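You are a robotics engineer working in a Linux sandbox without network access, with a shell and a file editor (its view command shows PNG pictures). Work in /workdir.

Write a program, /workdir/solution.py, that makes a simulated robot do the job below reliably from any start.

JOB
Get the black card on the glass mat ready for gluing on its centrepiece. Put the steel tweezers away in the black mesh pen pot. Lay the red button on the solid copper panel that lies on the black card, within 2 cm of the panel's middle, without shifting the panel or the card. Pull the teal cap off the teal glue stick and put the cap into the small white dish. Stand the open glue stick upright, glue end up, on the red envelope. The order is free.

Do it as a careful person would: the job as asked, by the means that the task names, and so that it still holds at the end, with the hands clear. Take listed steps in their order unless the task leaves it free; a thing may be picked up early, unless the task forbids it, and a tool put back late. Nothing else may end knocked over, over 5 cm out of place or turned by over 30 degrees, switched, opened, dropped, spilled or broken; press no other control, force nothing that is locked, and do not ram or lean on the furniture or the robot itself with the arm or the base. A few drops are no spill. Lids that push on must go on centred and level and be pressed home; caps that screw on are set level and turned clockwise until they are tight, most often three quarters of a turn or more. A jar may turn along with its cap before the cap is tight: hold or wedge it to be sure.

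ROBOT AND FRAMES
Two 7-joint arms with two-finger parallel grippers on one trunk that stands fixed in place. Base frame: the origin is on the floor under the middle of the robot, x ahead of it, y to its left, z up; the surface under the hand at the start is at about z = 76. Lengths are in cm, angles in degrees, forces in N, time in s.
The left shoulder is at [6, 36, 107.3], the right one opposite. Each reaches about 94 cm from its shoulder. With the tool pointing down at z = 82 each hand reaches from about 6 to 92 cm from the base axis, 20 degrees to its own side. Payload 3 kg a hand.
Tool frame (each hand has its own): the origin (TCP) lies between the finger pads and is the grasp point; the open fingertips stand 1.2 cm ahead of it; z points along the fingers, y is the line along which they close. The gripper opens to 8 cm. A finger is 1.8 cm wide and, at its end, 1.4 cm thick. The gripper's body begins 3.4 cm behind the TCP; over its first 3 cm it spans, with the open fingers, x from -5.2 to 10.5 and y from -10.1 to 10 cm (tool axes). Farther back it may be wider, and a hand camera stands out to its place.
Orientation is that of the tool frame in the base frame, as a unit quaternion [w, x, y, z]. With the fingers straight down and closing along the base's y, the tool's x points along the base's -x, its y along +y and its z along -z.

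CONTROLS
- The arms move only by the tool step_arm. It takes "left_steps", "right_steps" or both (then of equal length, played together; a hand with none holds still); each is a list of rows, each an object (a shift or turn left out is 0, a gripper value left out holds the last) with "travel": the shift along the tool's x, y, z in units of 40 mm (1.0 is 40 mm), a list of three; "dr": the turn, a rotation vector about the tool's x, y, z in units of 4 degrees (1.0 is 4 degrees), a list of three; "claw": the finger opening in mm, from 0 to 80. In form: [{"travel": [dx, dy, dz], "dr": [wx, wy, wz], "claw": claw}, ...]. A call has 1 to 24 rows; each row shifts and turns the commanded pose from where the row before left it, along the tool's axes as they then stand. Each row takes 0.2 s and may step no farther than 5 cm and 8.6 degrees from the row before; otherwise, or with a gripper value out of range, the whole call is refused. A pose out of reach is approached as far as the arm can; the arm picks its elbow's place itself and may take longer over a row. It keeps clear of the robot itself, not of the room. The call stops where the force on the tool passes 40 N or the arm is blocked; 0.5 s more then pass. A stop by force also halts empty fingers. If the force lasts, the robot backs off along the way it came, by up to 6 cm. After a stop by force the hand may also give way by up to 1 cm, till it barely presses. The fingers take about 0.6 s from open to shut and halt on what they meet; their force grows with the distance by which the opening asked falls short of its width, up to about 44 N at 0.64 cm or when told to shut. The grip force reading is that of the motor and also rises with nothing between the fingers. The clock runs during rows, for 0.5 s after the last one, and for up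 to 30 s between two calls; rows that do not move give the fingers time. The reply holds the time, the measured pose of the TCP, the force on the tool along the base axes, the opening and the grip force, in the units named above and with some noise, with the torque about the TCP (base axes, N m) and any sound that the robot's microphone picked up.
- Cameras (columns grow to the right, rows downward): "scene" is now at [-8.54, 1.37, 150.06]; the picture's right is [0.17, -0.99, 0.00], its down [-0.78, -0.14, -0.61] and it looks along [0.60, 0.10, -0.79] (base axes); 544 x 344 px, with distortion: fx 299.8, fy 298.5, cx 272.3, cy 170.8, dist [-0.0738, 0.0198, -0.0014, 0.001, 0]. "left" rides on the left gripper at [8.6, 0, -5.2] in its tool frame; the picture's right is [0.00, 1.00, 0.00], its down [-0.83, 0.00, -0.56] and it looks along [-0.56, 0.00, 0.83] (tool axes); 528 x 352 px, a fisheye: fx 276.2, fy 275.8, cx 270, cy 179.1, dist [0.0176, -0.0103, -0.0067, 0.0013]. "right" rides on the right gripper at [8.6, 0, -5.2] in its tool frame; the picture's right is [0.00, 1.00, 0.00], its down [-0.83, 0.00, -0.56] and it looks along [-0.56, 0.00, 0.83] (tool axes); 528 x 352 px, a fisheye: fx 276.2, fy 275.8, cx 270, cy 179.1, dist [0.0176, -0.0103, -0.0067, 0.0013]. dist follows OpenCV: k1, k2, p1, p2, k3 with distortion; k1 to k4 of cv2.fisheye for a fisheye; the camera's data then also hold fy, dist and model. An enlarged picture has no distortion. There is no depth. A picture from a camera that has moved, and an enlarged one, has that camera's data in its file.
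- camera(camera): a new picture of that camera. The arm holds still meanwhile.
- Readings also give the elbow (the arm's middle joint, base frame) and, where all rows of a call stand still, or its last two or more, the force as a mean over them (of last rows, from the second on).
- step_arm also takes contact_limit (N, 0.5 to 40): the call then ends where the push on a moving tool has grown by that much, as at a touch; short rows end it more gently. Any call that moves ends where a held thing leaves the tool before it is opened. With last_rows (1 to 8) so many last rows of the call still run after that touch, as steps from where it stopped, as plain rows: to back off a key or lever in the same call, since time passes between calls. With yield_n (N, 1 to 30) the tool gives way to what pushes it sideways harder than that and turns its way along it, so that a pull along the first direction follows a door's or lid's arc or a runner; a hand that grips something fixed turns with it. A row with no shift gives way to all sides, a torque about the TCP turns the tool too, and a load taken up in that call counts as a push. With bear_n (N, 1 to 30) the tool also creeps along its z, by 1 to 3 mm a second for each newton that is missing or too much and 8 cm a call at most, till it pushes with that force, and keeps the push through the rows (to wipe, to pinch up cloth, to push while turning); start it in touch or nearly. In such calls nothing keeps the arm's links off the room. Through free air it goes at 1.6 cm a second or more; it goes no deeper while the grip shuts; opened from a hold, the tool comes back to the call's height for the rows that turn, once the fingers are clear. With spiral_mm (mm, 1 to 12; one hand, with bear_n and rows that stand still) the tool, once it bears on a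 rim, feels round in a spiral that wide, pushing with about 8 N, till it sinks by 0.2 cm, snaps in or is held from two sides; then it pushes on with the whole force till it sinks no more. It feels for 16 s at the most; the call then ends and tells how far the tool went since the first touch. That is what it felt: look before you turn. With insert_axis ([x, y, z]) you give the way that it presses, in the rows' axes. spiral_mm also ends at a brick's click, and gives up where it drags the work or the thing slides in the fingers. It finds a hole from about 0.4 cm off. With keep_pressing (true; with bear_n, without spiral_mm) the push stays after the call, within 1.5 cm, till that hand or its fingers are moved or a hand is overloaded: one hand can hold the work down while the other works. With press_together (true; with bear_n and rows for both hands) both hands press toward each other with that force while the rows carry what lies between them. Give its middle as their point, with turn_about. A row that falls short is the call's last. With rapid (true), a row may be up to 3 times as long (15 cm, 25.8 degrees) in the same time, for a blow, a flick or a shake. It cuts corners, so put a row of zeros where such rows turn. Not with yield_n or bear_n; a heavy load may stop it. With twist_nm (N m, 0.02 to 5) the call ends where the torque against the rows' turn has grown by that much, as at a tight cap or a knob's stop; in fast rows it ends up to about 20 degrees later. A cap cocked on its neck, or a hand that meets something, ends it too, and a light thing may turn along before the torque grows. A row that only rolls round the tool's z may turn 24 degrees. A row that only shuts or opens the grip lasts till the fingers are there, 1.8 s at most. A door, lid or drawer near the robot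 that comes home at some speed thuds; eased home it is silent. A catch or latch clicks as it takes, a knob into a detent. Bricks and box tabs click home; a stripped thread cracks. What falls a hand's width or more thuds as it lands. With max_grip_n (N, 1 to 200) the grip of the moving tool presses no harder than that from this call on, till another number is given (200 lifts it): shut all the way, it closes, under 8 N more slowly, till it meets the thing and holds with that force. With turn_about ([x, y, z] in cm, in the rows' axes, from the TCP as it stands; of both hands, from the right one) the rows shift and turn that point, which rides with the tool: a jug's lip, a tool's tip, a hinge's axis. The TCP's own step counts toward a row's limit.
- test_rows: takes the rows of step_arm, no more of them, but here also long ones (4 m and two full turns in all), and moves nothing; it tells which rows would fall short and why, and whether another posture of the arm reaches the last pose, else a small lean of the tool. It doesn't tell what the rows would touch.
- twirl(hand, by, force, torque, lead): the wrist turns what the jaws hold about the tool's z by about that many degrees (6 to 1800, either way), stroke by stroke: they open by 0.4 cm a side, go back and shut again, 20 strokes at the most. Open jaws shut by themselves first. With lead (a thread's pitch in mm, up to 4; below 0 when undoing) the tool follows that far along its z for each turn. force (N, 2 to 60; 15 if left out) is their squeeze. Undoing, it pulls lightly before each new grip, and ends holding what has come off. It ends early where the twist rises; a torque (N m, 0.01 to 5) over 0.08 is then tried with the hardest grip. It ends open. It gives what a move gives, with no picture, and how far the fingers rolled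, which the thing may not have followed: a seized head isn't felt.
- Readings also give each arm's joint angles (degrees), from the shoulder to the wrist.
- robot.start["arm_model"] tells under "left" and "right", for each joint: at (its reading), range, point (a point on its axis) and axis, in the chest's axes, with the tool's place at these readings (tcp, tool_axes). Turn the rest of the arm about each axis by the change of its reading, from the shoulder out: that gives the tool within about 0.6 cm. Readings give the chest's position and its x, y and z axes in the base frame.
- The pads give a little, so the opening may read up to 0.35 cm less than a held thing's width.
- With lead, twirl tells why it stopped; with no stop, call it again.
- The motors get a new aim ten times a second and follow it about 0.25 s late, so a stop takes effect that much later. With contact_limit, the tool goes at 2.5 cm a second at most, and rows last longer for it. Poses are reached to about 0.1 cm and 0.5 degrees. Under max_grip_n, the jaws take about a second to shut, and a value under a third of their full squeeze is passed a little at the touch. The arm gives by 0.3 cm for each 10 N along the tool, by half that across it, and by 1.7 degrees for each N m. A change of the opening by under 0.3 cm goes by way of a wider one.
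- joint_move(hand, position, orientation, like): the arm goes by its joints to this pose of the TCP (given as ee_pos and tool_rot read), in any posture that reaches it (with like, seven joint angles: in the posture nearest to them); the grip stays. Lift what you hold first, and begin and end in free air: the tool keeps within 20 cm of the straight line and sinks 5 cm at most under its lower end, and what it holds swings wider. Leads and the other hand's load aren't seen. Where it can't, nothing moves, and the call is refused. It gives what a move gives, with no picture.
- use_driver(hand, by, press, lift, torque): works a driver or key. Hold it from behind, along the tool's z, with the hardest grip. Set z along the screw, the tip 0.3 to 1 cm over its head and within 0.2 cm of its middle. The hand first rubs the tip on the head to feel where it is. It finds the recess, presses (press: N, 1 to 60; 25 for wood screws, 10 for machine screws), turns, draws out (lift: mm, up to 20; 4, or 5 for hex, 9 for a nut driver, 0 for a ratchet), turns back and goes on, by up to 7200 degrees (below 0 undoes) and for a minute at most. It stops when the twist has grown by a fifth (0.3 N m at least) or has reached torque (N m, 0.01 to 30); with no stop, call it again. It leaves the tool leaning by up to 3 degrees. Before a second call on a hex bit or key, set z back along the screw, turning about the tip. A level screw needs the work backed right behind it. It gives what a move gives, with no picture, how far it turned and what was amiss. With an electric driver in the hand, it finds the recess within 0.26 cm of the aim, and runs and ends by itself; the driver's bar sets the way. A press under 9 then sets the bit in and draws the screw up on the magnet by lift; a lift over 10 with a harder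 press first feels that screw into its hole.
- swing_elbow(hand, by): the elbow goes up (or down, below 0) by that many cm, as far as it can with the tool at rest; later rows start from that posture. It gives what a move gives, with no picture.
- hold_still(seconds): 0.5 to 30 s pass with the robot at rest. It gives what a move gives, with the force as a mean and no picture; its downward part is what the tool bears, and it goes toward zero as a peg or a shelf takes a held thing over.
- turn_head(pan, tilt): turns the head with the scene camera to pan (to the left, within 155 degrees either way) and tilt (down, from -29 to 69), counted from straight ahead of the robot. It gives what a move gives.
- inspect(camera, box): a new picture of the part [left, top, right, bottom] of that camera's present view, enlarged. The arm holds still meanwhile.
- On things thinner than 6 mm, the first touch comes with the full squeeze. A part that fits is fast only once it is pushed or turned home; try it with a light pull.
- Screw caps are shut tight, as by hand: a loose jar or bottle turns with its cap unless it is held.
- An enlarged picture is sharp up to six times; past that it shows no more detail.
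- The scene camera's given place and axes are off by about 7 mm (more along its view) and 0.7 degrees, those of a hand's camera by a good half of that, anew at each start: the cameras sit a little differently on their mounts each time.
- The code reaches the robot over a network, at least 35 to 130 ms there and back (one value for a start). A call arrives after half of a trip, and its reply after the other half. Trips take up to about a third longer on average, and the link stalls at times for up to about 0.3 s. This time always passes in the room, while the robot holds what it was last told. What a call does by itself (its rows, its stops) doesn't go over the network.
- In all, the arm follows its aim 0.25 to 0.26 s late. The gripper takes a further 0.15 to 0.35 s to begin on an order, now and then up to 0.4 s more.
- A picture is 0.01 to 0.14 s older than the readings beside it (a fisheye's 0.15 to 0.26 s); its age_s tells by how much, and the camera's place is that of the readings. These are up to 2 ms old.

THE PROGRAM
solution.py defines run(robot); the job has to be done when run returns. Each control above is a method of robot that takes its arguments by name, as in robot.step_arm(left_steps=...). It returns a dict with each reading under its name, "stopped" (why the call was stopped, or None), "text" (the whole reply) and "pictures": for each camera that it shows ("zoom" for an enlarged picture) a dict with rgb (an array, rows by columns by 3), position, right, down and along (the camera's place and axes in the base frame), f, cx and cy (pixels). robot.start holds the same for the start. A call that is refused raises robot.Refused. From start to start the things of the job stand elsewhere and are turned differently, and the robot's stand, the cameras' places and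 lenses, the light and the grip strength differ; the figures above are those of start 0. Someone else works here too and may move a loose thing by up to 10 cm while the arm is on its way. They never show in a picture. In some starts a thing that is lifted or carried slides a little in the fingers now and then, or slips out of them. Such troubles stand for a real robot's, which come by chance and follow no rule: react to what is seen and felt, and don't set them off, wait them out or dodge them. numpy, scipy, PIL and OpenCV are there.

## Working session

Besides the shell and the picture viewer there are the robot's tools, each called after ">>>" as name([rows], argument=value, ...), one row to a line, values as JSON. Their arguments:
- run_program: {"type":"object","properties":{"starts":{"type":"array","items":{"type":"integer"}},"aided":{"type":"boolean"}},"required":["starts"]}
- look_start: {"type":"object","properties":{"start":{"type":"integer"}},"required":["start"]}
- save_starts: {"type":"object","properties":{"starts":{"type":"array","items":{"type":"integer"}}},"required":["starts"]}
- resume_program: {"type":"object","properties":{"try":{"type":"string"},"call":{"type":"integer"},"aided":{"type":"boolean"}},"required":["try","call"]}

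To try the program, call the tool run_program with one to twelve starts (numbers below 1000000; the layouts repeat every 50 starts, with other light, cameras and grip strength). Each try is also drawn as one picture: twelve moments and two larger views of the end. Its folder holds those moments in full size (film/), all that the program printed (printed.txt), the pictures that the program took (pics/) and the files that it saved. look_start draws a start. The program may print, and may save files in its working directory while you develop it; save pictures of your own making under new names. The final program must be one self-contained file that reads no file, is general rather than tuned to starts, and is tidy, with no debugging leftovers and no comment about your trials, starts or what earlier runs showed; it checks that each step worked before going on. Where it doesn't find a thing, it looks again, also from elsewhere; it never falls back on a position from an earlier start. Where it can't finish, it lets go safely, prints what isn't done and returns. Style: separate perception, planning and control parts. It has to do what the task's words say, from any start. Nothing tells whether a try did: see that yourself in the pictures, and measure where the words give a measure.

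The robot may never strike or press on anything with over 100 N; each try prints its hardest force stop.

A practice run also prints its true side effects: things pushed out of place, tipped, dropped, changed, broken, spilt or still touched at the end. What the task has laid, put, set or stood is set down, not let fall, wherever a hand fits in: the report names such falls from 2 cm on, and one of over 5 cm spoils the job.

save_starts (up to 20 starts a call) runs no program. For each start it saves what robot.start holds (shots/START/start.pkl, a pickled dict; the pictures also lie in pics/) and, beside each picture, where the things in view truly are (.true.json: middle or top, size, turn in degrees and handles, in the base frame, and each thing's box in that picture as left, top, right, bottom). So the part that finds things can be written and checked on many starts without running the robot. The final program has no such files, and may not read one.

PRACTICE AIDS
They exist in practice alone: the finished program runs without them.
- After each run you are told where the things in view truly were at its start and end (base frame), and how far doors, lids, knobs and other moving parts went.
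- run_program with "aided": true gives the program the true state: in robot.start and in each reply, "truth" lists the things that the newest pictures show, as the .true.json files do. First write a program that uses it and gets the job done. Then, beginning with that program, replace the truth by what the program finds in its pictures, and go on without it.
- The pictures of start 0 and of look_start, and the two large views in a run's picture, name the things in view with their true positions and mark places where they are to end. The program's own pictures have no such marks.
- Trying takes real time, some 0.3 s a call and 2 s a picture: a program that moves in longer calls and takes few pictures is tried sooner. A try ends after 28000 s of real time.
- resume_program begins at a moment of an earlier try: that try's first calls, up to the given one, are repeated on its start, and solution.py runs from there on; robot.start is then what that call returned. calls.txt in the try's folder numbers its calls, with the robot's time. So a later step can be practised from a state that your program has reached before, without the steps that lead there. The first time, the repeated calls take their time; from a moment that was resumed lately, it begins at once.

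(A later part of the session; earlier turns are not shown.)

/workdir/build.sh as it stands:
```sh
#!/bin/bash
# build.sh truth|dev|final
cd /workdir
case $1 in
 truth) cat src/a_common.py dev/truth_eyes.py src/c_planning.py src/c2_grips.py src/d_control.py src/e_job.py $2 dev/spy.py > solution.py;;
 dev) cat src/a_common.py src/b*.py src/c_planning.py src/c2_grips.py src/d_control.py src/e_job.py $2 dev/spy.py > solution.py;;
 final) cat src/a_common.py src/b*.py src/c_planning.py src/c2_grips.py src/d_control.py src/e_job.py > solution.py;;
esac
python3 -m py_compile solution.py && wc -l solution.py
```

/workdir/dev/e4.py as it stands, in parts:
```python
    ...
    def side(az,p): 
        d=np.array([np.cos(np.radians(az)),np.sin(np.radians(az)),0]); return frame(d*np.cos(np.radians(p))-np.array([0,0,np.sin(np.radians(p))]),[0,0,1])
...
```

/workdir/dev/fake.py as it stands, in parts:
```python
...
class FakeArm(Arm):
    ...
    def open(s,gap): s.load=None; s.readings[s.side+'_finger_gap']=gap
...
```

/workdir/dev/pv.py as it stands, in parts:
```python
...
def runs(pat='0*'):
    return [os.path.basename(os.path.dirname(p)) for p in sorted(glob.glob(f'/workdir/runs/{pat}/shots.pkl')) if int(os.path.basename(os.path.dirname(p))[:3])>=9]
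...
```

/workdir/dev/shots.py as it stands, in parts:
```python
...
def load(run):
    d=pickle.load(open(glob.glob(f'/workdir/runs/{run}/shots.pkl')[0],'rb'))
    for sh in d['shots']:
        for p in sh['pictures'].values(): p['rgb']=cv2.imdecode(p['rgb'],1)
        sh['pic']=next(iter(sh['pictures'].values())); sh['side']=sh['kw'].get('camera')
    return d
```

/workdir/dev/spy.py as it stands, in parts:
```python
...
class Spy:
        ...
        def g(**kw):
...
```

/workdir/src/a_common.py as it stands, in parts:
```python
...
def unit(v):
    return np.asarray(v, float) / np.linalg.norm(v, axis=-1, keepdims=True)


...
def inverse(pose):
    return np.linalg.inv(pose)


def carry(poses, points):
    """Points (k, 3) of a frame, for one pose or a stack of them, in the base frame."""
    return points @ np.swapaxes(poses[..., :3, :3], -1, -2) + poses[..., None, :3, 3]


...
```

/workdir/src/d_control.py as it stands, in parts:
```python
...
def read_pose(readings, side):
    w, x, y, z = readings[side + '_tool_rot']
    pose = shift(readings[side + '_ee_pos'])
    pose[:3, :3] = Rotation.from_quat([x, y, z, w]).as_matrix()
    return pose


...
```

```bash
cd /workdir && cat > dev/t32.py <<'EOF'
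from pv import *
import re
# where the button truly was in the tool frame at the grip
for run in runs():
    d=load(run); lines=[l for l in open(f'runs/{run}/calls.log') if not l.startswith(' ')]
    pr=open(f'runs/{run}/printed.txt').read()
    for m in re.finditer(r'\[(\d+)\] holding the button',pr):
        n=int(m.group(1)); g=[l for l in lines if int(l.split()[0])<n and '>grip ' in l][-1]; gn=int(g.split()[0])
        sh=[s for s in d['shots'] if s['n']<gn][-1]; side=sh['side']
        if 'button' not in sh['truth']: continue
        pos=np.array(eval(re.search(r'\[[^\]]*\]',g).group(0))); gap=float(re.search(r'gap ([\d.]+)',g).group(1))
        tool=read_pose(sh['state'],side); tool[:3,3]=pos
        lean=np.degrees(np.arcsin(-tool[2,0])); c=np.array(sh['truth']['button']['centre'])
        hx=unit(tool[:3,0]*[1,1,0]); toe=carry(tool,np.array([[np.clip(lean/45,-.55,.55),0,1.2]]))[0]
        nxt=[s for s in d['shots'] if s['n']>n][0]; held=''
        if side in nxt['loads'] and 'button' in nxt['truth']:
            t2=read_pose(nxt['state'],side); held=(inverse(t2)@np.r_[nxt['truth']['button']['centre'],1])[:3]
        print(run,side[0],'lean %3.0f'%lean,'err x %5.2f y %5.2f'%((c-toe)@hx,(c-toe)@tool[:3,1]),'gap',gap,held,'SLIP' if f'[{n+1}] setback: the button slipped' in pr or f'[{n+2}] setback: the button slipped' in pr else '')
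EOF
dev/py dev/t32.py; cat src/b4_calibration.py
```

```text
009_start0 r lean  10 err x -0.04 y  0.06 gap 1.96 [0.19 0.   1.19] 
009_start0 l lean   0 err x  0.01 y -0.02 gap 2.01 [-0.03  0.    1.02] 
009_start1 r lean   0 err x -0.03 y -0.02 gap 2.03 [-0.04 -0.01  1.1 ] 
009_start2 r lean  10 err x  0.07 y  0.06 gap 2.05 [0.32 0.06 1.14] 
009_start3 r lean  -0 err x  0.00 y  0.02 gap 2.0 [0.04 0.04 1.07] 
010_start10 r lean  -0 err x -0.02 y  0.00 gap 2.04 [-0.03 -0.01  1.08] 
010_start14 l lean  25 err x  0.05 y -0.01 gap 2.0 [0.42 0.02 1.23] 
010_start18 r lean  -0 err x -0.02 y -0.10 gap 2.0 [0.05 0.07 1.07] 
010_start21 l lean  -0 err x  0.05 y -0.09 gap 2.06 [0.06 0.02 1.02] 
010_start24 r lean  -0 err x -0.02 y -0.03 gap 2.04 [-0.05  0.03  1.05] 
010_start28 r lean  -0 err x  0.03 y  0.02 gap 2.04 [ 0.04 -0.06  1.03] 
010_start4 r lean -15 err x -0.01 y  0.07 gap 2.06 [-0.32 -0.    1.16] 
011_start12 r lean  30 err x  0.15 y -0.20 gap 2.03 [ 0.55 -0.06  1.22] 
011_start21 l lean  -0 err x  0.13 y  0.02 gap 2.01 [0.11 0.01 1.07] 
012_start0 r lean  10 err x -0.13 y -0.04 gap 1.97 [0.07 0.   1.24] 
012_start1 r lean   0 err x  0.19 y  0.05 gap 2.05 [ 0.21 -0.01  0.94] 
012_start2 r lean  -0 err x -0.24 y  0.22 gap 2.08 [-0.14  0.03  1.06] 
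012_start3 r lean  -0 err x -0.23 y -0.00 gap 2.05 [-0.24 -0.01  1.03] 
012_start4 l lean  10 err x -0.10 y -0.00 gap 2.05 [ 0.03 -0.04  1.26] 
012_start5 l lean   0 err x -0.09 y  0.07 gap 2.04 [-0.12  0.03  1.11] 
013_start6 l lean  -0 err x -0.19 y -0.11 gap 2.04  
013_start6 l lean   0 err x  0.06 y  0.02 gap 2.03 [0.05 0.06 1.13] 
013_start7 r lean  -0 err x  0.24 y -0.13 gap 2.02  SLIP
013_start7 r lean   0 err x  0.30 y -0.02 gap 2.01  SLIP
013_start7 r lean  -0 err x  0.19 y -0.03 gap 2.02 [0.31 0.1  0.98] 
013_start8 r lean  -0 err x  0.25 y -0.14 gap 2.06 [ 0.29 -0.03  0.99] 
014_start11 r lean  -0 err x -0.10 y  0.08 gap 2.03  
014_start11 r lean  -0 err x -0.03 y -0.07 gap 2.03  
014_start11 r lean   0 err x -0.17 y -0.09 gap 2.02  
014_start13 r lean  10 err x -0.11 y  0.00 gap 2.02  
014_start13 r lean  -0 err x -0.21 y -0.12 gap 2.04  
014_start13 r lean  -0 err x -0.12 y -0.13 gap 2.06  
016_start15 r lean  -0 err x  0.09 y -0.03 gap 2.07 [ 0.18 -0.04  1.05] 
016_start16 r lean  -0 err x  0.03 y -0.00 gap 2.02  
016_start16 l lean   0 err x -0.13 y  0.02 gap 2.06 [-0.1   0.    1.06] 
016_start17 l lean  -0 err x -0.17 y -0.04 gap 2.0  
016_start17 l lean  -0 err x  0.16 y -0.07 gap 2.0 [ 0.21 -0.01  1.08] 
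017_start56 l lean  -0 err x -0.08 y -0.09 gap 2.05 [-0.06  0.02  1.06] 
017_start57 r lean  -0 err x -0.12 y -0.02 gap 2.0 [-0.09  0.01  1.04] 
017_start58 r lean   0 err x  0.20 y -0.15 gap 2.07 [0.16 0.01 1.07] 
017_start59 l lean  -0 err x -0.05 y -0.19 gap 2.03 [-0.05 -0.04  1.05] 
017_start60 r lean  -0 err x -0.44 y  0.05 gap 2.03 [-0.46 -0.03  1.08] 
017_start61 r lean  -0 err x  0.16 y  0.05 gap 2.06 [0.18 0.01 1.11] 
017_start63 r lean  10 err x -0.06 y  0.08 gap 2.0 [ 0.17 -0.08  1.15] 
017_start64 l lean  25 err x  0.04 y -0.07 gap 2.06 [ 0.58 -0.01  1.54] 
017_start68 r lean  -0 err x  0.03 y  0.07 gap 2.04 [ 0.07 -0.    1.11] 
017_start69 r lean  10 err x  0.25 y  0.01 gap 2.02 [0.54 0.04 1.09] 
018_start64 l lean  25 err x -0.38 y -0.03 gap 2.0  SLIP
018_start64 l lean   0 err x  0.22 y -0.00 gap 2.03 [0.19 0.05 1.1 ] 
018_start70 r lean   0 err x  0.15 y  0.00 gap 2.06 [ 0.1  -0.    1.08] 
018_start72 r lean   0 err x  0.10 y -0.01 gap 2.03 [0.16 0.05 1.05] 
018_start73 r lean  -0 err x  0.08 y  0.12 gap 2.05 [0.09 0.   1.04] 
018_start74 r lean   0 err x  0.09 y -0.01 gap 2.04 [ 0.09 -0.02  1.09] 
018_start75 r lean  -0 err x  0.23 y  0.00 gap 2.0 [0.18 0.02 1.07] 
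018_start76 r lean   0 err x  0.12 y  0.02 gap 2.04 [0.12 0.03 0.99] 
018_start77 r lean  -0 err x  0.04 y  0.06 gap 2.03 [ 0.04 -0.04  1.03] 
018_start78 r lean   0 err x  0.18 y  0.02 gap 2.02 [ 0.22 -0.02  1.12] 
018_start79 r lean   0 err x -0.25 y -0.00 gap 2.08 [-0.19 -0.01  1.08] 


# ---- Calibration ----------------------------------------------------------------------

def hit_level(pose, bearings, level):
    """Where rays of a camera meet a level plane; rays that do not point down end far away."""
    rays = bearings @ pose[:3, :3].T
    return pose[:3, 3] + rays * ((level - pose[2, 3]) / np.minimum(rays[..., 2], -0.01))[..., None]


def balance_colours(views, camera):
    """Sets the camera's gains so that the desk's wood has its known colour."""
    grid, wood = level_grid(WORK_AREA, 1.0, DESK), []
    for view in (view for view in views if view.camera is camera):
        pixels = view.project(grid)
        rgb = view.sample(view.rgb, pixels)[view.sample(view.open, pixels) > 0.99]
        hue, saturation = hue_and_saturation(rgb)
        wood.extend(rgb[(hue > 22) & (hue < 55) & (saturation > 0.24) & (saturation < 0.6)])
    if wood:
        colour = np.median(wood / np.sum(wood, 1, keepdims=True), 0)
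        camera.gains = WOOD / colour


def desk_map(view, grid):
    """The fine detail of the view as seen from straight above, and where that is valid."""
    pixels = view.project(grid)
    grey = np.log(view.sample(view.rgb, pixels).mean(2) + 15)
    valid = (view.sample(view.open, pixels) > 0.99) & (view.distance(grid) < 1.8 * (view.eye[2] - DESK))
    return cv2.GaussianBlur(grey, (0, 0), 0.9) - cv2.GaussianBlur(grey, (0, 0), 4), valid.astype(np.uint8)


def matches(first, second, parts, reach):
    """Marks that two desk maps both show, some from each part: (row, column, shift from one map to the other)."""
    half = 9
    both = cv2.erode(first[1] & second[1], np.ones((2 * half + 1,) * 2), borderValue=0)
    both[:half + reach], both[-half - reach:], both[:, :half + reach], both[:, -half - reach:] = 0, 0, 0, 0
    for part in parts:
        corners = cv2.goodFeaturesToTrack(first[0], 90, 0.002, 12, mask=both & part, blockSize=9)
        for column, row in ([] if corners is None else corners[:, 0].astype(int)):
            patch = first[0][row - half:row + half + 1, column - half:column + half + 1]
            window = second[0][row - half - reach:row + half + reach + 1, column - half - reach:column + half + reach + 1]
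            likeness = cv2.matchTemplate(window, patch, cv2.TM_CCOEFF_NORMED)
            _, best, _, (u, v) = cv2.minMaxLoc(likeness)
            rivals = cv2.circle(likeness.copy(), (u, v), 3, -1, -1)
            if best > 0.6 and rivals.max() < best - 0.08 and 0 < u < 2 * reach and 0 < v < 2 * reach:
                peak = [(low - high) / (2 * (low + high - 2 * best))
                        for low, high in (likeness[v, [u - 1, u + 1]], likeness[[v - 1, v + 1], u])]
                yield row, column, (u - reach + peak[0], v - reach + peak[1], 0)


def align_mounts(views, cameras, level):
    """Refines the cameras' mounts so that the views agree on the marks of desk and mat."""
    spacing = 0.14
    grid = level_grid(WORK_AREA, spacing, (DESK + MAT) / 2)
    levels = level(grid)
    parts = [(levels == height).astype(np.uint8) for height in (DESK, MAT)]
    numbers = np.zeros(6 * len(cameras))
    for reach in (14, 5):
        maps = {view: desk_map(view, grid) for view in views}
        sightings = []
        for a, b in itertools.combinations(views, 2):
            marks = list(matches(maps[a], maps[b], parts, reach))
            if len(marks) > 3:
                rows, columns, shifts = (np.array(column) for column in zip(*marks))
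                in_a, in_b = grid[rows, columns], grid[rows, columns] + spacing * shifts
                sightings.append((a, a.bearings(a.project(in_a)), b, b.bearings(b.project(in_b)), levels[rows, columns]))

        def misfits(numbers):
            mounts = dict(zip(cameras, as_pose(numbers.reshape(-1, 6))))
            gaps = [hit_level(a.given @ mounts[a.camera], in_a, heights) - hit_level(b.given @ mounts[b.camera], in_b, heights)
                    for a, in_a, b, in_b, heights in sightings]
            return np.concatenate([gap[:, :2].ravel() for gap in gaps] + [0.1 * numbers])

        for scale in (0.4, 0.08):
            numbers = least_squares(misfits, numbers, loss='cauchy', f_scale=scale).x
        for camera, mount in zip(cameras, as_pose(numbers.reshape(-1, 6))):
            camera.mount = mount
```

```bash
cd /workdir && printf 'def run(robot):\n    robot.hold_still(seconds=0.5)\n' > solution.py; ls runs | tr '\n' ' '; for r in 009_start0 012_start0 012_start5; do echo; cat runs/$r/printed.txt | cut -c1-150; done;  grep -v locate runs/009_start0/calls.log | sed -n '26,31p' | cut -c1-210;  grep -v locate runs/012_start0/calls.log | sed -n '126,130p' | cut -c1-210;  grep -v locate runs/012_start5/calls.log | sed -n '99,103p' | cut -c1-210
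```

```text
003_start0 004_start0 005_start0 006_start0 007_start0 008_start0 009_start0 009_start1 009_start2 009_start3 010_start10 010_start12 010_start14 010_start18 010_start21 010_start24 010_start28 010_start4 011_start12 011_start21 012_start0 012_start1 012_start2 012_start3 012_start4 012_start5 013_start6 013_start7 013_start8 014_start11 014_start13 014_start9 015_start15 015_start16 015_start17 015_start19 016_start15 016_start16 016_start17 017_start56 017_start57 017_start58 017_start59 017_start60 017_start61 017_start63 017_start64 017_start68 017_start69 018_start64 018_start70 018_start72 018_start73 018_start74 018_start75 018_start76 018_start77 018_start78 018_start79 
[25] holding the button
[30] setback: the button slipped out of the right hand
[59] holding the button
[69] set the button down
[85] holding the tweezers
[115] set the tweezers down
[125] holding the stick
[147] set the stick down
[158] set the cap down
[176] done: the button on the middle of the copper panel
[176] done: the tweezers in the pen pot
[176] done: the open glue stick upright on the envelope
[176] done: the cap in the dish
cpu 21.9

[30] holding the button
[40] set the button down
[48] ~~ look: tweezers seen [76.18 -2.83 76.78] true [76.6, -2.2, 76.8]
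[52] holding the tweezers
[57] ~~ tweezers in right off [-0.94 -0.04  0.07] tilt 28
[58] ~~ tweezers in right off [-0.94 -0.04  0.07] tilt 28
[80] set the tweezers down
[90] holding the stick
[102] pulled the cap off
[104] ~~ stick in left off [-0.49 -0.04  0.17] tilt 0
[106] ~~ stick in left off [-0.5  -0.01  0.17] tilt 0
[111] set the stick down
[111] setback: no way to reach it clear of other things
[111] setback: no way to reach it clear of other things
[111] setback: no way to reach it clear of other things
[111] setback: no way to reach it clear of other things
[120] set the cap down
[128] holding the cap
[129] setback: the cap slipped out of the right hand
[160] holding the cap
[169] ~~ small dish moved [55.9 -5.7 77.7] -> [55.8, -5.7, 89.6]
[169] setback: the cap is not where it was set down
[172] ~~ small dish moved [55.8 -5.7 89.6] -> [52.8, 22.1, 97.9]
[174] ~~ small dish moved [52.8 22.1 97.9] -> [35.8, 22.1, 97.9]
[177] ~~ small dish moved [35.8 22.1 97.9] -> [46.2, 21.9, 97.8]
[181] ~~ small dish moved [46.2 21.9 97.8] -> [35.8, 54.1, 98.9]
[192] ~~ small dish moved [35.8 54.1 98.9] -> [41.2, 28.3, 95.9]
[193] heard thud, thud
[194] ~~ copper spacer panel moved [58.7 19.5 76.6] -> [60.6, 17.6, 76.6]
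[194] ~~ small dish moved [41.2 28.3 95.9] -> [66.2, 23.6, 77.7]
[194] ~~ black card panel moved [58.7 19.7 76.5] -> [60.9, 18.8, 76.5]
[196] ~~ copper art deco frame moved [59.6  9.6 76.5] -> [59.6, 9.3, 76.5]
[211] the panel is nowhere to be seen
[211] setback: no way to reach it clear of other things
[211] setback: no way to reach it clear of other things
[211] setback: no way to reach it clear of other things
[232] done: the button on the middle of the copper panel
[232] done: the tweezers in the pen pot
[232] done: the open glue stick upright on the envelope
[232] NOT done: the cap in the dish
cpu 160.5

[31] setback: missed the button
[33] things have changed on the way to the button; planning anew
[41] holding the button
[51] set the button down
[63] holding the tweezers
[69] ~~ tweezers in right off [-0.44  0.03  0.12] tilt 30
[70] ~~ tweezers in right off [-0.44  0.03  0.12] tilt 30
[92] set the tweezers down
[102] setback: the stick slipped out of the right hand
[132] holding the stick
[145] pulled the cap off
[147] ~~ stick in left off [ 0.45 -0.09 -0.09] tilt 0
[149] ~~ stick in left off [ 0.42 -0.04 -0.1 ] tilt 0
[154] set the stick down
[165] set the cap down
[189] done: the button on the middle of the copper panel
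[189] done: the tweezers in the pen pot
[189] done: the open glue stick upright on the envelope
[189] done: the cap in the dish
cpu 103.1
26 t=50.3 step_arm lay_button>home_in>go_to>move right [58.49, 19.58, 88.91] gap 1.96 F [-1.1, -0.2, -0.3] J [36, 48, 14, 78, -4, 48, -44]  
27 t=50.3 camera home_in>look_again>close_look>take | button in right: off [0.02 0.   0.04] tilt 1
28 t=54.8 step_arm carry_on>lay_button>home_in>creep right [58.73, 19.43, 79.85] gap 1.96 F [-0.1, -0.3, -0.4] J [36, 57, 13, 75, -5, 42, -44]  
29 t=54.8 camera home_in>look_again>close_look>take | button in right: off [0.07 0.04 0.07] tilt 0
30 t=55.8 step_arm carry_on>lay_button>set_down>creep right [58.74, 19.43, 79.88] gap 0.0 F [0.3, -1.5, -0.3] J [36, 57, 13, 75, -5, 42, -44] stopped in row 1 (right hand): the held thing left the tool; the com
31 t=57.1 joint_move tour>park>swing>swing right [58.78, 19.39, 93.61] gap 0.0 F [-0.8, 0.1, -0.3] J [34, 44, 15, 76, -4, 53, -43]  
126 t=285.4 step_arm _run_code>work>pick>creep right [38.08, -20.01, 78.3] gap 4.59 F [0.6, -0.4, -0.3] J [14, 13, 8, 161, -17, 6, -21]  
127 t=286.7 step_arm _run_code>work>pick>grip right [38.08, -20.01, 78.32] gap 2.31 F [-0.2, 0.7, 1.5] J [14, 13, 8, 161, -17, 6, -21]  
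128 t=288.6 step_arm work>pick>retreat>move right [38.05, -20.03, 85.75] gap 2.32 F [0.2, 0.4, 0.0] J [8, -5, 20, 164, 5, 21, -37]  
129 t=289.8 step_arm put_in_place>home_in>go_to>move right [38.1, -19.99, 85.76] gap 0.0 F [0.8, 0.4, 0.2] J [8, -5, 20, 164, 5, 21, -37] stopped in row 1 (right hand): the held thing left the tool; the command
130 t=292.3 joint_move swing>travel><genexpr>>swing right [36.1, -53.97, 100.0] gap 0.0 F [0.9, -0.4, -0.3] J [-24, -30, -8, 160, -5, 50, -27]  
99 t=217.2 camera home_in>look_again>close_look>take
100 t=220.4 step_arm _run_code>work>pick>creep right [39.95, -7.83, 84.55] gap 4.95 F [-0.6, 0.3, -0.5] J [19, 26, 12, 120, 18, 75, 21]  
101 t=221.5 step_arm _run_code>work>pick>grip right [39.96, -7.84, 84.54] gap 2.46 F [-0.4, 0.2, 0.5] J [19, 26, 12, 120, 18, 75, 21]  
102 t=223.7 step_arm work>pick>retreat>move right [40.03, -7.77, 92.24] gap 0.0 F [-0.4, 0.6, -0.6] J [18, 18, 13, 119, 18, 84, 23] stopped in row 6 (right hand): the held thing left the tool; the commanded pos
103 t=225.8 joint_move swing>travel><genexpr>>swing right [45.58, -34.14, 96.9] gap 0.0 F [0.7, -0.1, 0.5] J [2, -6, -2, 139, 6, 67, -2]  
```

>>> resume_program(try="012_start5", call=103)

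```text
start 5: the program ran to its end; ended at 231 s after 1 calls; force stops 0; side effects: none; picture: runs/019_start5/film.png
truly, at the start (base frame, cm): steel craft tweezers middle [71.6, -2.1, 76.8], turned -122.0 degrees; pen pot middle [36.1, 12.2, 80.9], turned -95.0 degrees; button middle [40.7, 38.5, 76.2], turned 26.0 degrees; copper spacer panel middle [53.7, 19.5, 76.6], turned -93.0 degrees; glue stick middle [40.0, -8.0, 80.3], turned -90.0 degrees; small dish middle [52.1, -4.6, 77.7], turned -14.0 degrees; red envelope middle [30.5, 28.6, 76.0], turned 106.0 degrees; glue stick cap middle [40.0, -8.0, 84.1], turned -90.0 degrees; red gel pen cap middle [36.3, 8.6, 86.7], turned -95.0 degrees; yellow gel pen cap middle [35.2, 8.7, 86.8], turned -95.0 degrees; red gel pen middle [36.6, 11.4, 82.3], turned -95.0 degrees; yellow gel pen middle [35.5, 11.5, 82.3], turned -95.0 degrees; copper art deco frame middle [54.6, 9.6, 76.5], turned -95.0 degrees; white background panel middle [56.5, -20.0, 76.0], turned -92.0 degrees; cream greeting label middle [65.5, -18.5, 76.0], turned -87.0 degrees; black card panel middle [53.7, 19.7, 76.5], turned -94.0 degrees
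truly, at the end (base frame, cm): steel craft tweezers middle [37.6, 10.2, 82.1], turned 67.0 degrees; pen pot middle [36.1, 12.2, 80.9], turned -95.0 degrees; button middle [53.8, 19.3, 76.8], turned 26.0 degrees; copper spacer panel middle [53.7, 19.5, 76.6], turned -93.0 degrees; glue stick middle [39.9, -7.7, 80.3], turned -93.0 degrees; small dish middle [52.1, -4.6, 77.7], turned -14.0 degrees; red envelope middle [30.5, 28.6, 76.0], turned 106.0 degrees; cream card base middle [52.5, -35.5, 76.0], turned -88.0 degrees; white background panel middle [56.5, -20.0, 76.0], turned -92.0 degrees; craft glue bottle middle [37.7, -52.0, 77.5], turned -90.0 degrees; kraft gift tag middle [65.5, -28.5, 76.0], turned -94.0 degrees; glue stick cap middle [39.9, -7.7, 84.1], turned -93.0 degrees; white insert paper middle [54.0, -55.5, 76.0]; cream greeting label middle [65.5, -18.5, 76.0], turned -87.0 degrees; green ink pad lid middle [75.0, -29.0, 77.4], turned -90.0 degrees; lid middle [73.0, -52.0, 81.5], turned -90.0 degrees
truly, parts that move: sliding press bed slides from 0 (shut) to 170 (open) mm: 0 at the start, 0 to 0 on the way, 0 at the end; press crank turns from 0 (shut) to 360 (open) degrees: 0 at the start, 0 to 0 on the way, 0 at the end; tweezer leg turns from 0 (shut) to 4 (open) degrees: -0 at the start, -0 to 0.1 on the way, -0 at the end
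```

```bash
cd /workdir && grep -v locate runs/012_start0/calls.log | sed -n '158,170p' | cut -c1-250
```

```text
158 t=362.7 step_arm _run_code>work>pick>creep left [37.93, -22.74, 77.35] gap 4.53 F [0.2, 0.4, -0.5] J [46, 47, 16, 97, -19, 39, -48]  
159 t=364.7 step_arm _run_code>work>pick>grip left [37.92, -22.74, 77.34] gap 2.26 F [0.0, -0.2, -0.3] J [46, 47, 16, 97, -19, 39, -48]  
160 t=366.6 step_arm work>pick>retreat>move left [37.91, -22.71, 84.95] gap 2.26 F [0.1, 0.1, 0.0] J [44, 39, 19, 99, -17, 46, -50]  
161 t=369.6 step_arm put_in_place>home_in>go_to>move left [55.64, -5.9, 89.52] gap 2.26 F [0.5, -0.2, -0.6] J [29, 30, 12, 104, -8, 47, -45]  
162 t=369.6 camera home_in>look_again>close_look>take | cap in left: off [0.05 0.06 0.03] tilt 90
163 t=375.0 step_arm carry_on>put_in_place>home_in>creep left [55.75, -5.97, 80.66] gap 2.27 F [-0.8, -0.6, 0.5] J [31, 39, 9, 103, -9, 38, -44]  
164 t=375.0 camera home_in>look_again>close_look>take | cap in left: off [0.02 0.05 0.07] tilt 90
165 t=377.5 step_arm carry_on>put_in_place>set_down>creep left [55.91, -5.98, 79.54] gap 2.27 F [-0.8, 0.5, 0.1] J [31, 41, 9, 103, -10, 37, -44]  
166 t=380.4 step_arm put_in_place>set_down>feel_down>creep left [55.87, -5.91, 78.62] gap 2.27 F [-0.6, 0.9, -0.7] J [32, 42, 9, 102, -10, 36, -44] stopped in row 11 (left hand): the force on the tool changed by as much as was asked; the commanded po
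167 t=381.6 step_arm put_in_place>set_down>back_off>open left [55.86, -5.91, 78.62] gap 3.95 F [0.4, 0.1, -0.3] J [32, 42, 9, 102, -10, 36, -44]  
168 t=384.3 step_arm set_down>back_off>retreat>move left [55.79, -5.84, 90.55] gap 3.95 F [0.0, -0.1, -1.2] J [29, 29, 12, 104, -8, 48, -45]  
169 t=384.3 camera set_down>look_again>close_look>take
170 t=391.1 step_arm work>survey>tour>open left [55.8, -5.83, 90.52] gap 4.2 F [-0.6, -0.1, -0.9] J [30, 29, 12, 104, -7, 48, -45]  
```

>>> resume_program(try="012_start0", call=130)

```text
start 0: the program ran to its end; ended at 289 s after 1 calls; force stops 0; side effects: none; picture: runs/020_start0/film.png
truly, at the start (base frame, cm): steel craft tweezers middle [76.6, -2.2, 76.8], turned -122.0 degrees; pen pot middle [27.4, -3.6, 80.9], turned 25.0 degrees; button middle [37.0, -6.4, 76.2], turned -4.0 degrees; copper spacer panel middle [58.7, 19.5, 76.6], turned -93.0 degrees; glue stick middle [45.0, -8.0, 80.3], turned -90.0 degrees; small dish middle [55.9, -5.7, 77.7], turned -97.0 degrees; red envelope middle [40.7, 32.1, 76.0], turned 83.0 degrees; glue stick cap middle [45.0, -8.0, 84.1], turned -90.0 degrees; yellow gel pen cap middle [30.8, -2.6, 86.8], turned 25.0 degrees; red gel pen cap middle [30.4, -1.6, 86.7], turned 26.0 degrees; black card panel middle [58.7, 19.7, 76.5], turned -94.0 degrees; white background panel middle [61.5, -20.0, 76.0], turned -92.0 degrees; yellow gel pen middle [28.3, -3.8, 82.3], turned 25.0 degrees; red gel pen middle [27.8, -2.8, 82.3], turned 26.0 degrees; copper art deco frame middle [59.6, 9.6, 76.5], turned -95.0 degrees; glass craft mat middle [69.1, 19.7, 76.2], turned -90.0 degrees
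truly, at the end (base frame, cm): steel craft tweezers middle [26.8, -5.4, 81.6], turned -17.0 degrees; pen pot middle [27.4, -3.6, 80.9], turned 25.0 degrees; button middle [58.5, 19.4, 76.8], turned -79.0 degrees; copper spacer panel middle [58.7, 19.5, 76.6], turned -94.0 degrees; glue stick middle [40.9, 31.9, 80.4], turned -179.0 degrees; small dish middle [55.9, -5.7, 77.7], turned -97.0 degrees; red envelope middle [40.7, 32.1, 76.0], turned 83.0 degrees; craft glue bottle middle [42.7, -52.0, 77.5], turned -90.0 degrees; white insert paper middle [59.0, -55.5, 76.0]; cream card base middle [57.5, -35.5, 76.0], turned -88.0 degrees; glue stick cap middle [37.9, -19.9, 77.6], turned -50.0 degrees; sliding press bed middle [69.4, 70.0, 81.3], slid to 0.0 (shut 0.0, open 17.0)
truly, parts that move: sliding press bed slides from 0 (shut) to 170 (open) mm: 0 at the start, 0 to 0 on the way, 0 at the end; tweezer leg turns from 0 (shut) to 4 (open) degrees: -0 at the start, -0 to 0.1 on the way, -0 at the end
```

>>> resume_program(try="018_start64", call=34)

```text
start 64: the program ran to its end; ended at 92 s after 1 calls; force stops 0; side effects: button red was dropped, not set down; picture: runs/021_start64/film.png
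truly, at the start (base frame, cm): steel craft tweezers middle [86.6, -12.2, 76.8], turned -122.0 degrees; pen pot middle [48.3, 9.6, 80.9], turned -12.0 degrees; button middle [53.1, 17.0, 76.2], turned -116.0 degrees; copper spacer panel middle [68.7, 9.5, 76.6], turned -93.0 degrees; glue stick middle [55.0, -18.0, 80.3], turned -90.0 degrees; small dish middle [73.2, -16.4, 77.7], turned -94.0 degrees; red envelope middle [39.8, 22.0, 76.0], turned -7.0 degrees; short lamp head middle [80.8, -27.5, 133.6], turned to 0.0 degrees (shut -60.0, open 60.0); red gel pen cap middle [51.9, 9.4, 86.7], turned -12.0 degrees; yellow gel pen cap middle [51.7, 8.3, 86.8], turned -12.0 degrees; glue stick cap middle [55.0, -18.0, 84.1], turned -90.0 degrees; red gel pen middle [49.1, 10.0, 82.3], turned -12.0 degrees; yellow gel pen middle [48.9, 8.9, 82.3], turned -12.0 degrees; white background panel middle [71.5, -30.0, 76.0], turned -92.0 degrees; cream greeting label middle [80.5, -28.5, 76.0], turned -87.0 degrees
truly, at the end (base frame, cm): steel craft tweezers middle [86.6, -12.2, 76.8], turned -122.0 degrees; pen pot middle [48.3, 9.6, 80.9], turned -12.0 degrees; button middle [68.5, 9.1, 76.8], turned -90.0 degrees; copper spacer panel middle [68.7, 9.5, 76.6], turned -93.0 degrees; glue stick middle [55.0, -18.0, 80.3], turned -90.0 degrees; small dish middle [73.2, -16.4, 77.7], turned -94.0 degrees; red envelope middle [39.8, 22.0, 76.0], turned -7.0 degrees; black card panel middle [68.7, 9.7, 76.5], turned -94.0 degrees; copper art deco frame middle [69.6, -0.4, 76.5], turned -95.0 degrees; red gel pen cap middle [51.9, 9.4, 86.7], turned -12.0 degrees; yellow gel pen cap middle [51.7, 8.3, 86.8], turned -12.0 degrees; glass craft mat middle [79.1, 9.7,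 76.2], turned -90.0 degrees; red gel pen middle [49.1, 10.0, 82.3], turned -12.0 degrees; clear glue cap middle [82.7, 21.1, 78.1], turned -90.0 degrees; yellow gel pen middle [48.9, 8.9, 82.3], turned -12.0 degrees; copper tree base middle [88.0, 16.0, 76.6], turned -63.0 degrees
truly, parts that move: short lamp head turns from -60 (shut) to 60 (open) degrees: 0 at the start, 0 to 0 on the way, 0 at the end; tweezer leg turns from 0 (shut) to 4 (open) degrees: -0 at the start, -0 to -0 on the way, -0 at the end; sliding press bed slides from 0 (shut) to 170 (open) mm: 0 at the start, 0 to 0 on the way, 0 at the end; press crank turns from 0 (shut) to 360 (open) degrees: 0 at the start, 0 to 0 on the way, 0 at the end
```

```bash
cd /workdir && cat dev/drops.py; grep -v locate runs/016_start17/calls.log | sed -n '31,35p' | cut -c1-250; grep -v locate runs/016_start16/calls.log | sed -n '40,45p' | cut -c1-250
```

```text
# ---- dev: forced slips, one per thing at a chance moment of its way
import os
_rng=np.random.default_rng(int.from_bytes(os.urandom(4),'little'))
_plan={}
def _slip(arm):
    print('!! forced slip of',arm.load.name,'capped' if arm.load.capped else '',arm.held().at.round(1))
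    arm.robot.step_arm(**{arm.side+'_steps':[{'claw':10*(arm.gap+1.5)}]})
    rep=arm.robot.step_arm(**{arm.side+'_steps':[{'claw':0.0}]}); arm.readings.update(rep); arm.aim=arm.pose; arm.check_load()
_step0,_swing0=Arm._step,Arm.swing
def _due(arm):
    if arm.load is None or arm.load.name not in DROP or _plan.get(arm.load.name): return False
    if all(a.load and a.load.name==arm.load.name for a in _ARMS): return False
    return _rng.random()<DROP[arm.load.name]
def _step(s,rows,**o):
    if len(rows)>4 and not o and _due(s):
        _plan[s.load.name]=True; _step0(s,rows[:_rng.integers(len(rows)//3,len(rows))+1]); _slip(s)
    return _step0(s,rows,**o)
def _swing(s,p):
    r=_swing0(s,p)
    if _due(s): _plan[s.load.name]=True; _slip(s)
    return r
_ARMS=[]; _init0=Arm.__init__
def _init(s,*a): _init0(s,*a); _ARMS.append(s)
Arm._step,Arm.swing,Arm.__init__=_step,_swing,_init
DROP={'button':0.6,'tweezers':0.4,'stick':0.4,'cap':0.5}
31 t=87.7 step_arm work>pick>retreat>move left [57.65, 23.48, 84.8] gap 2.0 F [0.2, 1.0, -0.6] J [10, 19, 4, 131, -2, 30, 0]  
32 t=89.5 step_arm put_in_place>home_in>go_to>move left [64.47, 14.5, 88.07] gap 2.0 F [0.9, -0.6, -1.1] J [11, 27, 10, 111, -7, 42, -19]  
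33 t=90.8 step_arm home_in>go_to>move>_slip left [64.47, 14.53, 88.03] gap 3.51 F [-0.2, 1.4, -0.8] J [11, 27, 10, 111, -7, 42, -19]  thud
34 t=92.2 step_arm home_in>go_to>move>_slip left [64.47, 14.53, 88.03] gap 0.02 F [0.1, -0.3, 0.7] J [11, 27, 10, 111, -7, 42, -19]  
35 t=93.7 step_arm work>survey>tour>open left [64.45, 14.54, 88.06] gap 8.0 F [-0.7, -0.8, 0.2] J [11, 27, 10, 111, -7, 42, -19]  
40 t=97.4 step_arm _run_code>work>pick>grip right [33.08, 31.62, 77.24] gap 2.02 F [0.8, 0.4, -0.1] J [56, 57, 17, 78, -19, 48, -57]  
41 t=99.3 step_arm work>pick>retreat>move right [33.08, 31.63, 84.83] gap 2.02 F [-0.5, 0.1, 0.0] J [54, 49, 19, 80, -18, 54, -58]  
42 t=101.2 step_arm put_in_place>home_in>go_to>move right [42.32, 23.89, 87.03] gap 2.02 F [-0.3, 0.0, 0.3] J [45, 41, 17, 90, -14, 51, -55]  
43 t=102.5 step_arm home_in>go_to>move>_slip right [42.34, 23.87, 87.03] gap 3.52 F [-1.0, 0.0, -0.3] J [45, 41, 17, 90, -14, 50, -55]  thud
44 t=103.7 step_arm home_in>go_to>move>_slip right [42.35, 23.87, 87.03] gap 0.0 F [0.2, 0.4, 0.3] J [45, 41, 17, 90, -14, 50, -55]  
45 t=104.7 joint_move travel><genexpr>>_swing>swing right [42.29, 23.84, 93.29] gap 0.0 F [-0.5, 0.5, -0.2] J [44, 36, 18, 89, -12, 56, -56]  
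```

>>> resume_program(try="016_start16", call=45)

```text
start 16: the program ran to its end; ended at 106 s after 1 calls; force stops 0; side effects: button red was dropped, not set down; picture: runs/022_start16/film.png
truly, at the start (base frame, cm): steel craft tweezers middle [71.6, -7.1, 76.8], turned -122.0 degrees; pen pot middle [29.5, -18.1, 80.9], turned 53.0 degrees; button middle [25.6, 29.9, 76.2], turned 54.0 degrees; copper spacer panel middle [53.7, 14.5, 76.6], turned -93.0 degrees; glue stick middle [40.0, -13.0, 80.3], turned -90.0 degrees; small dish middle [56.5, -8.9, 77.7], turned -133.0 degrees; red envelope middle [31.8, 19.2, 76.0], turned -11.0 degrees; glue stick cap middle [40.0, -13.0, 84.1], turned -90.0 degrees; yellow gel pen cap middle [32.1, -15.6, 86.8], turned 53.0 degrees; red gel pen cap middle [31.2, -14.9, 86.7], turned 53.0 degrees; black card panel middle [53.7, 14.7, 76.5], turned -94.0 degrees; copper art deco frame middle [54.6, 4.6, 76.5], turned -95.0 degrees; glass craft mat middle [64.1, 14.7, 76.2], turned -90.0 degrees; clear glue cap middle [67.7, 26.1, 78.1], turned -90.0 degrees; yellow gel pen middle [30.4, -17.9, 82.3], turned 53.0 degrees; red gel pen middle [29.5, -17.2, 82.3], turned 53.0 degrees
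truly, at the end (base frame, cm): steel craft tweezers middle [71.6, -7.1, 76.8], turned -122.0 degrees; pen pot middle [29.5, -18.1, 80.9], turned 53.0 degrees; button middle [42.4, 24.0, 76.2], turned 44.0 degrees; copper spacer panel middle [53.7, 14.5, 76.6], turned -93.0 degrees; glue stick middle [40.0, -13.0, 80.3], turned -90.0 degrees; small dish middle [56.5, -8.9, 77.7], turned -133.0 degrees; red envelope middle [31.8, 19.2, 76.0], turned -11.0 degrees; white background panel middle [56.5, -25.0, 76.0], turned -92.0 degrees; cream greeting label middle [65.5, -23.5, 76.0], turned -87.0 degrees; kraft gift tag middle [65.5, -33.5, 76.0], turned -94.0 degrees; glue stick cap middle [40.0, -13.0, 84.1], turned -90.0 degrees; red ink pad lid middle [75.0, -24.0, 77.4], turned -90.0 degrees; red ink pad middle [75.0, -24.0, 76.7], turned -90.0 degrees; green ink pad lid middle [75.0, -34.0, 77.4], turned -90.0 degrees; cream card base middle [52.5, -40.5, 76.0], turned -88.0 degrees; green ink pad middle [75.0, -34.0, 76.7], turned -90.0 degrees
truly, parts that move: sliding press bed slides from 0 (shut) to 170 (open) mm: 0 at the start, 0 to 0 on the way, 0 at the end; press crank turns from 0 (shut) to 360 (open) degrees: 0 at the start, 0 to 0 on the way, 0 at the end; tweezer leg turns from 0 (shut) to 4 (open) degrees: -0 at the start, -0 to -0 on the way, -0 at the end
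```

```bash
cd /workdir && ./build.sh dev; cat src/b1_views.py; cat > dev/t33.py <<'EOF'
from pv import *
ims=[]
for run in ('018_start64','017_start60','018_start76'):
    d=load(run); 
    for side in ('left','right'):
        sh=[s for s in d['shots'][:8] if s['side']==side]
        med=np.median([s['pictures'][side]['rgb'] for s in sh],0).astype(np.uint8)
        ims.append(cv2.resize(med[200:352,110:430,::-1],None,fx=2,fy=2,interpolation=cv2.INTER_CUBIC))
cv2.imwrite('view/a.png',np.vstack([np.hstack(ims[i:i+2]) for i in (0,2,4)]))
EOF
dev/py dev/t33.py
```

```text
2035 solution.py
# ======================================================================================
# Perception
# ======================================================================================

# ---- Pictures -------------------------------------------------------------------------

WOOD = np.array([0.42, 0.345, 0.235])  # the desk's colour, to which every picture is balanced


@dataclass(eq=False)
class Camera:
    """What has been learnt about a hand's camera."""
    mount: np.ndarray = field(default_factory=lambda: np.eye(4))  # its true pose in the frame of the given one
    gains: np.ndarray = field(default_factory=lambda: np.ones(3))  # that take its colour cast out


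def ramp(values, zero, one):
    return np.clip((values - zero) / (one - zero), 0, 1)


def hue_and_saturation(rgb):
    red, green, blue = np.moveaxis(rgb, -1, 0)
    top = np.maximum(red, np.maximum(green, blue))
    hue = np.degrees(np.arctan2(3 ** 0.5 * (green - blue), 2 * red - green - blue))
    return hue, (top - np.minimum(red, np.minimum(green, blue))) / (top + 0.02)


def steel_map(rgb, scale):
    """Dull grey that is darker and more purple than the mat around it, or that crosses something coloured."""
    def odd(length):
        return int(length * scale) | 1

    coarse = np.clip(rgb * 160, 1, 255).astype(np.uint8)
    smooth = cv2.blur(cv2.medianBlur(coarse, odd(0.4)) / np.float32(160), (3, 3))
    around = cv2.medianBlur(coarse, odd(8.0)) / np.float32(160)
    red, green, blue = np.moveaxis(np.log(smooth / around), -1, 0)
    on_mat = ramp(green, 0.0, -0.18) * (0.2 + 0.8 * ramp(np.minimum(red, blue) - green, 0.0, 0.04))
    saturation, light = hue_and_saturation(smooth)[1], smooth.mean(2)
    tint = np.log(smooth[..., 0] * smooth[..., 2] / smooth[..., 1] ** 2)
    anywhere = ramp(tint, -0.06, -0.01) * ramp(light, 1.05, 0.85)
    steel = np.maximum(on_mat, anywhere) * ramp(saturation, 0.3, 0.2) * ramp(light, 0.33, 0.45)
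    return cv2.morphologyEx(steel, cv2.MORPH_OPEN, np.ones((3, 3)))


def colour_maps(rgb, scale):
    """How much each pixel is of each colour, from 0 to 1.

    The desk has a brightness of about 1 in the picture, and about scale pixels to a cm.
    """
    hue, saturation = hue_and_saturation(rgb)
    light = rgb.mean(2)

    def tinted(middle, spread, weak, strong):
        return ramp(np.abs((hue - middle + 180) % 360 - 180), spread + 3, spread - 3) * ramp(saturation, weak, strong)

    grey = ramp(saturation, 0.36, 0.24)
    maps = {'red': tinted(-4, 14, 0.24, 0.38),
            'copper': tinted(19, 10, 0.50, 0.66),
            'yellow': tinted(40, 12, 0.56, 0.68),
            'teal': tinted(175, 28, 0.18, 0.34),
            'grey': grey * ramp(light, 0.25, 0.45),
            'white': grey * ramp(light, 0.75, 1.15),
            'black': ramp(light, 0.62, 0.3) * ramp(saturation * light, 0.2, 0.12),
            'steel': steel_map(rgb, scale)}
    bluish = cv2.blur((rgb[..., 2] - rgb[..., 1]) / (rgb[..., 0] + 0.02), (3, 3))
    maps['scarlet'] = maps['red'] * ramp(bluish, 0.008, -0.012)  # the button's red, but not the envelope's
    maps['scarlet or glare'] = np.maximum(maps['scarlet'], 0.6 * ramp(light, 1.3, 1.5))
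    maps['teal or label'] = np.maximum(maps['teal'], 0.7 * maps['grey'])
    return {name: values.astype(np.float32) for name, values in maps.items()}


class View:
    """One picture of a hand's fisheye camera."""

    IMAGE_CIRCLE = 1.03  # in focal lengths

    def __init__(self, picture, camera):
        self.camera = camera
        self.rgb = cv2.GaussianBlur(picture['rgb'].astype(np.float32), (0, 0), 0.6)
        self.given = frame(picture['position'], picture['along'], np.asarray(picture['right']))
        self.focal = np.array([picture['f'], picture['fy']])
        self.centre = np.array([picture['cx'], picture['cy']])
        self.dist = np.asarray(picture['dist'])
        rows, columns = np.indices(self.rgb.shape[:2])
        radii = np.hypot(columns - self.centre[0], rows - self.centre[1])
        self.open = (radii < self.IMAGE_CIRCLE * self.focal[0]).astype(np.float32)  # 1 where nothing is in the way

    @property
    def pose(self):
        return self.given @ self.camera.mount

    @property
    def eye(self):
        return self.pose[:3, 3]

    @cached_property
    def balanced(self):
        rgb = self.rgb * self.camera.gains.astype(np.float32)
        return rgb / np.float32(np.percentile(rgb[self.open > 0].mean(1), 70))

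    @cached_property
    def colours(self):
        return colour_maps(self.balanced, self.focal[0] / np.clip(self.eye[2] - DESK, 11, 30))

    def _bend(self, angles):
        return angles * np.polyval(np.r_[self.dist[::-1], 1], angles ** 2)

    def project(self, points):
        pose = self.pose
        local = (points - pose[:3, 3]) @ pose[:3, :3]
        off_axis = np.sqrt(local[..., 0] ** 2 + local[..., 1] ** 2) + 1e-9
        angles = np.minimum(np.arctan2(off_axis, local[..., 2]), 1.35)
        return self.centre + self.focal * local[..., :2] * (self._bend(angles) / off_axis)[..., None]

    def bearings(self, pixels):
        """Directions of pixels in the camera's own frame."""
        flat = (pixels - self.centre) / self.focal
        bent = np.linalg.norm(flat, axis=-1, keepdims=True) + 1e-9
        table = np.linspace(0, 1.35, 400)
        angles = np.interp(bent, self._bend(table), table)
        return np.concatenate([flat / bent * np.sin(angles), np.cos(angles)], -1)

    def distance(self, points):
        return np.linalg.norm(points - self.eye, axis=-1)

    def trust(self, points):
        """The weight of this view for things at these points: the nearer, the more it shows."""
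        return np.minimum(1.0, 32.0 / self.distance(points)) ** 4

    @staticmethod
    def sample(image, pixels):
        grid = pixels.reshape(-1, pixels.shape[-2], 2).astype(np.float32)
        values = cv2.remap(image, grid, None, cv2.INTER_LINEAR, borderMode=cv2.BORDER_CONSTANT)
        return values.reshape(pixels.shape[:-1] + image.shape[2:])

    def without(self, bodies):
        """This view with what lies behind some convex bodies left out; each is given by points on it."""
        mask = np.zeros(self.open.shape, np.uint8)
        for points in bodies:
            ahead = points[unit(points - self.eye) @ self.pose[:3, 2] > 0.25]
            if len(ahead) > 2:
                cv2.fillConvexPoly(mask, cv2.convexHull(self.project(ahead).round().astype(np.int32)), 1)
        view = copy.copy(self)
        view.open = self.open * (cv2.dilate(mask, np.ones((7, 7))) == 0)
        return view
```

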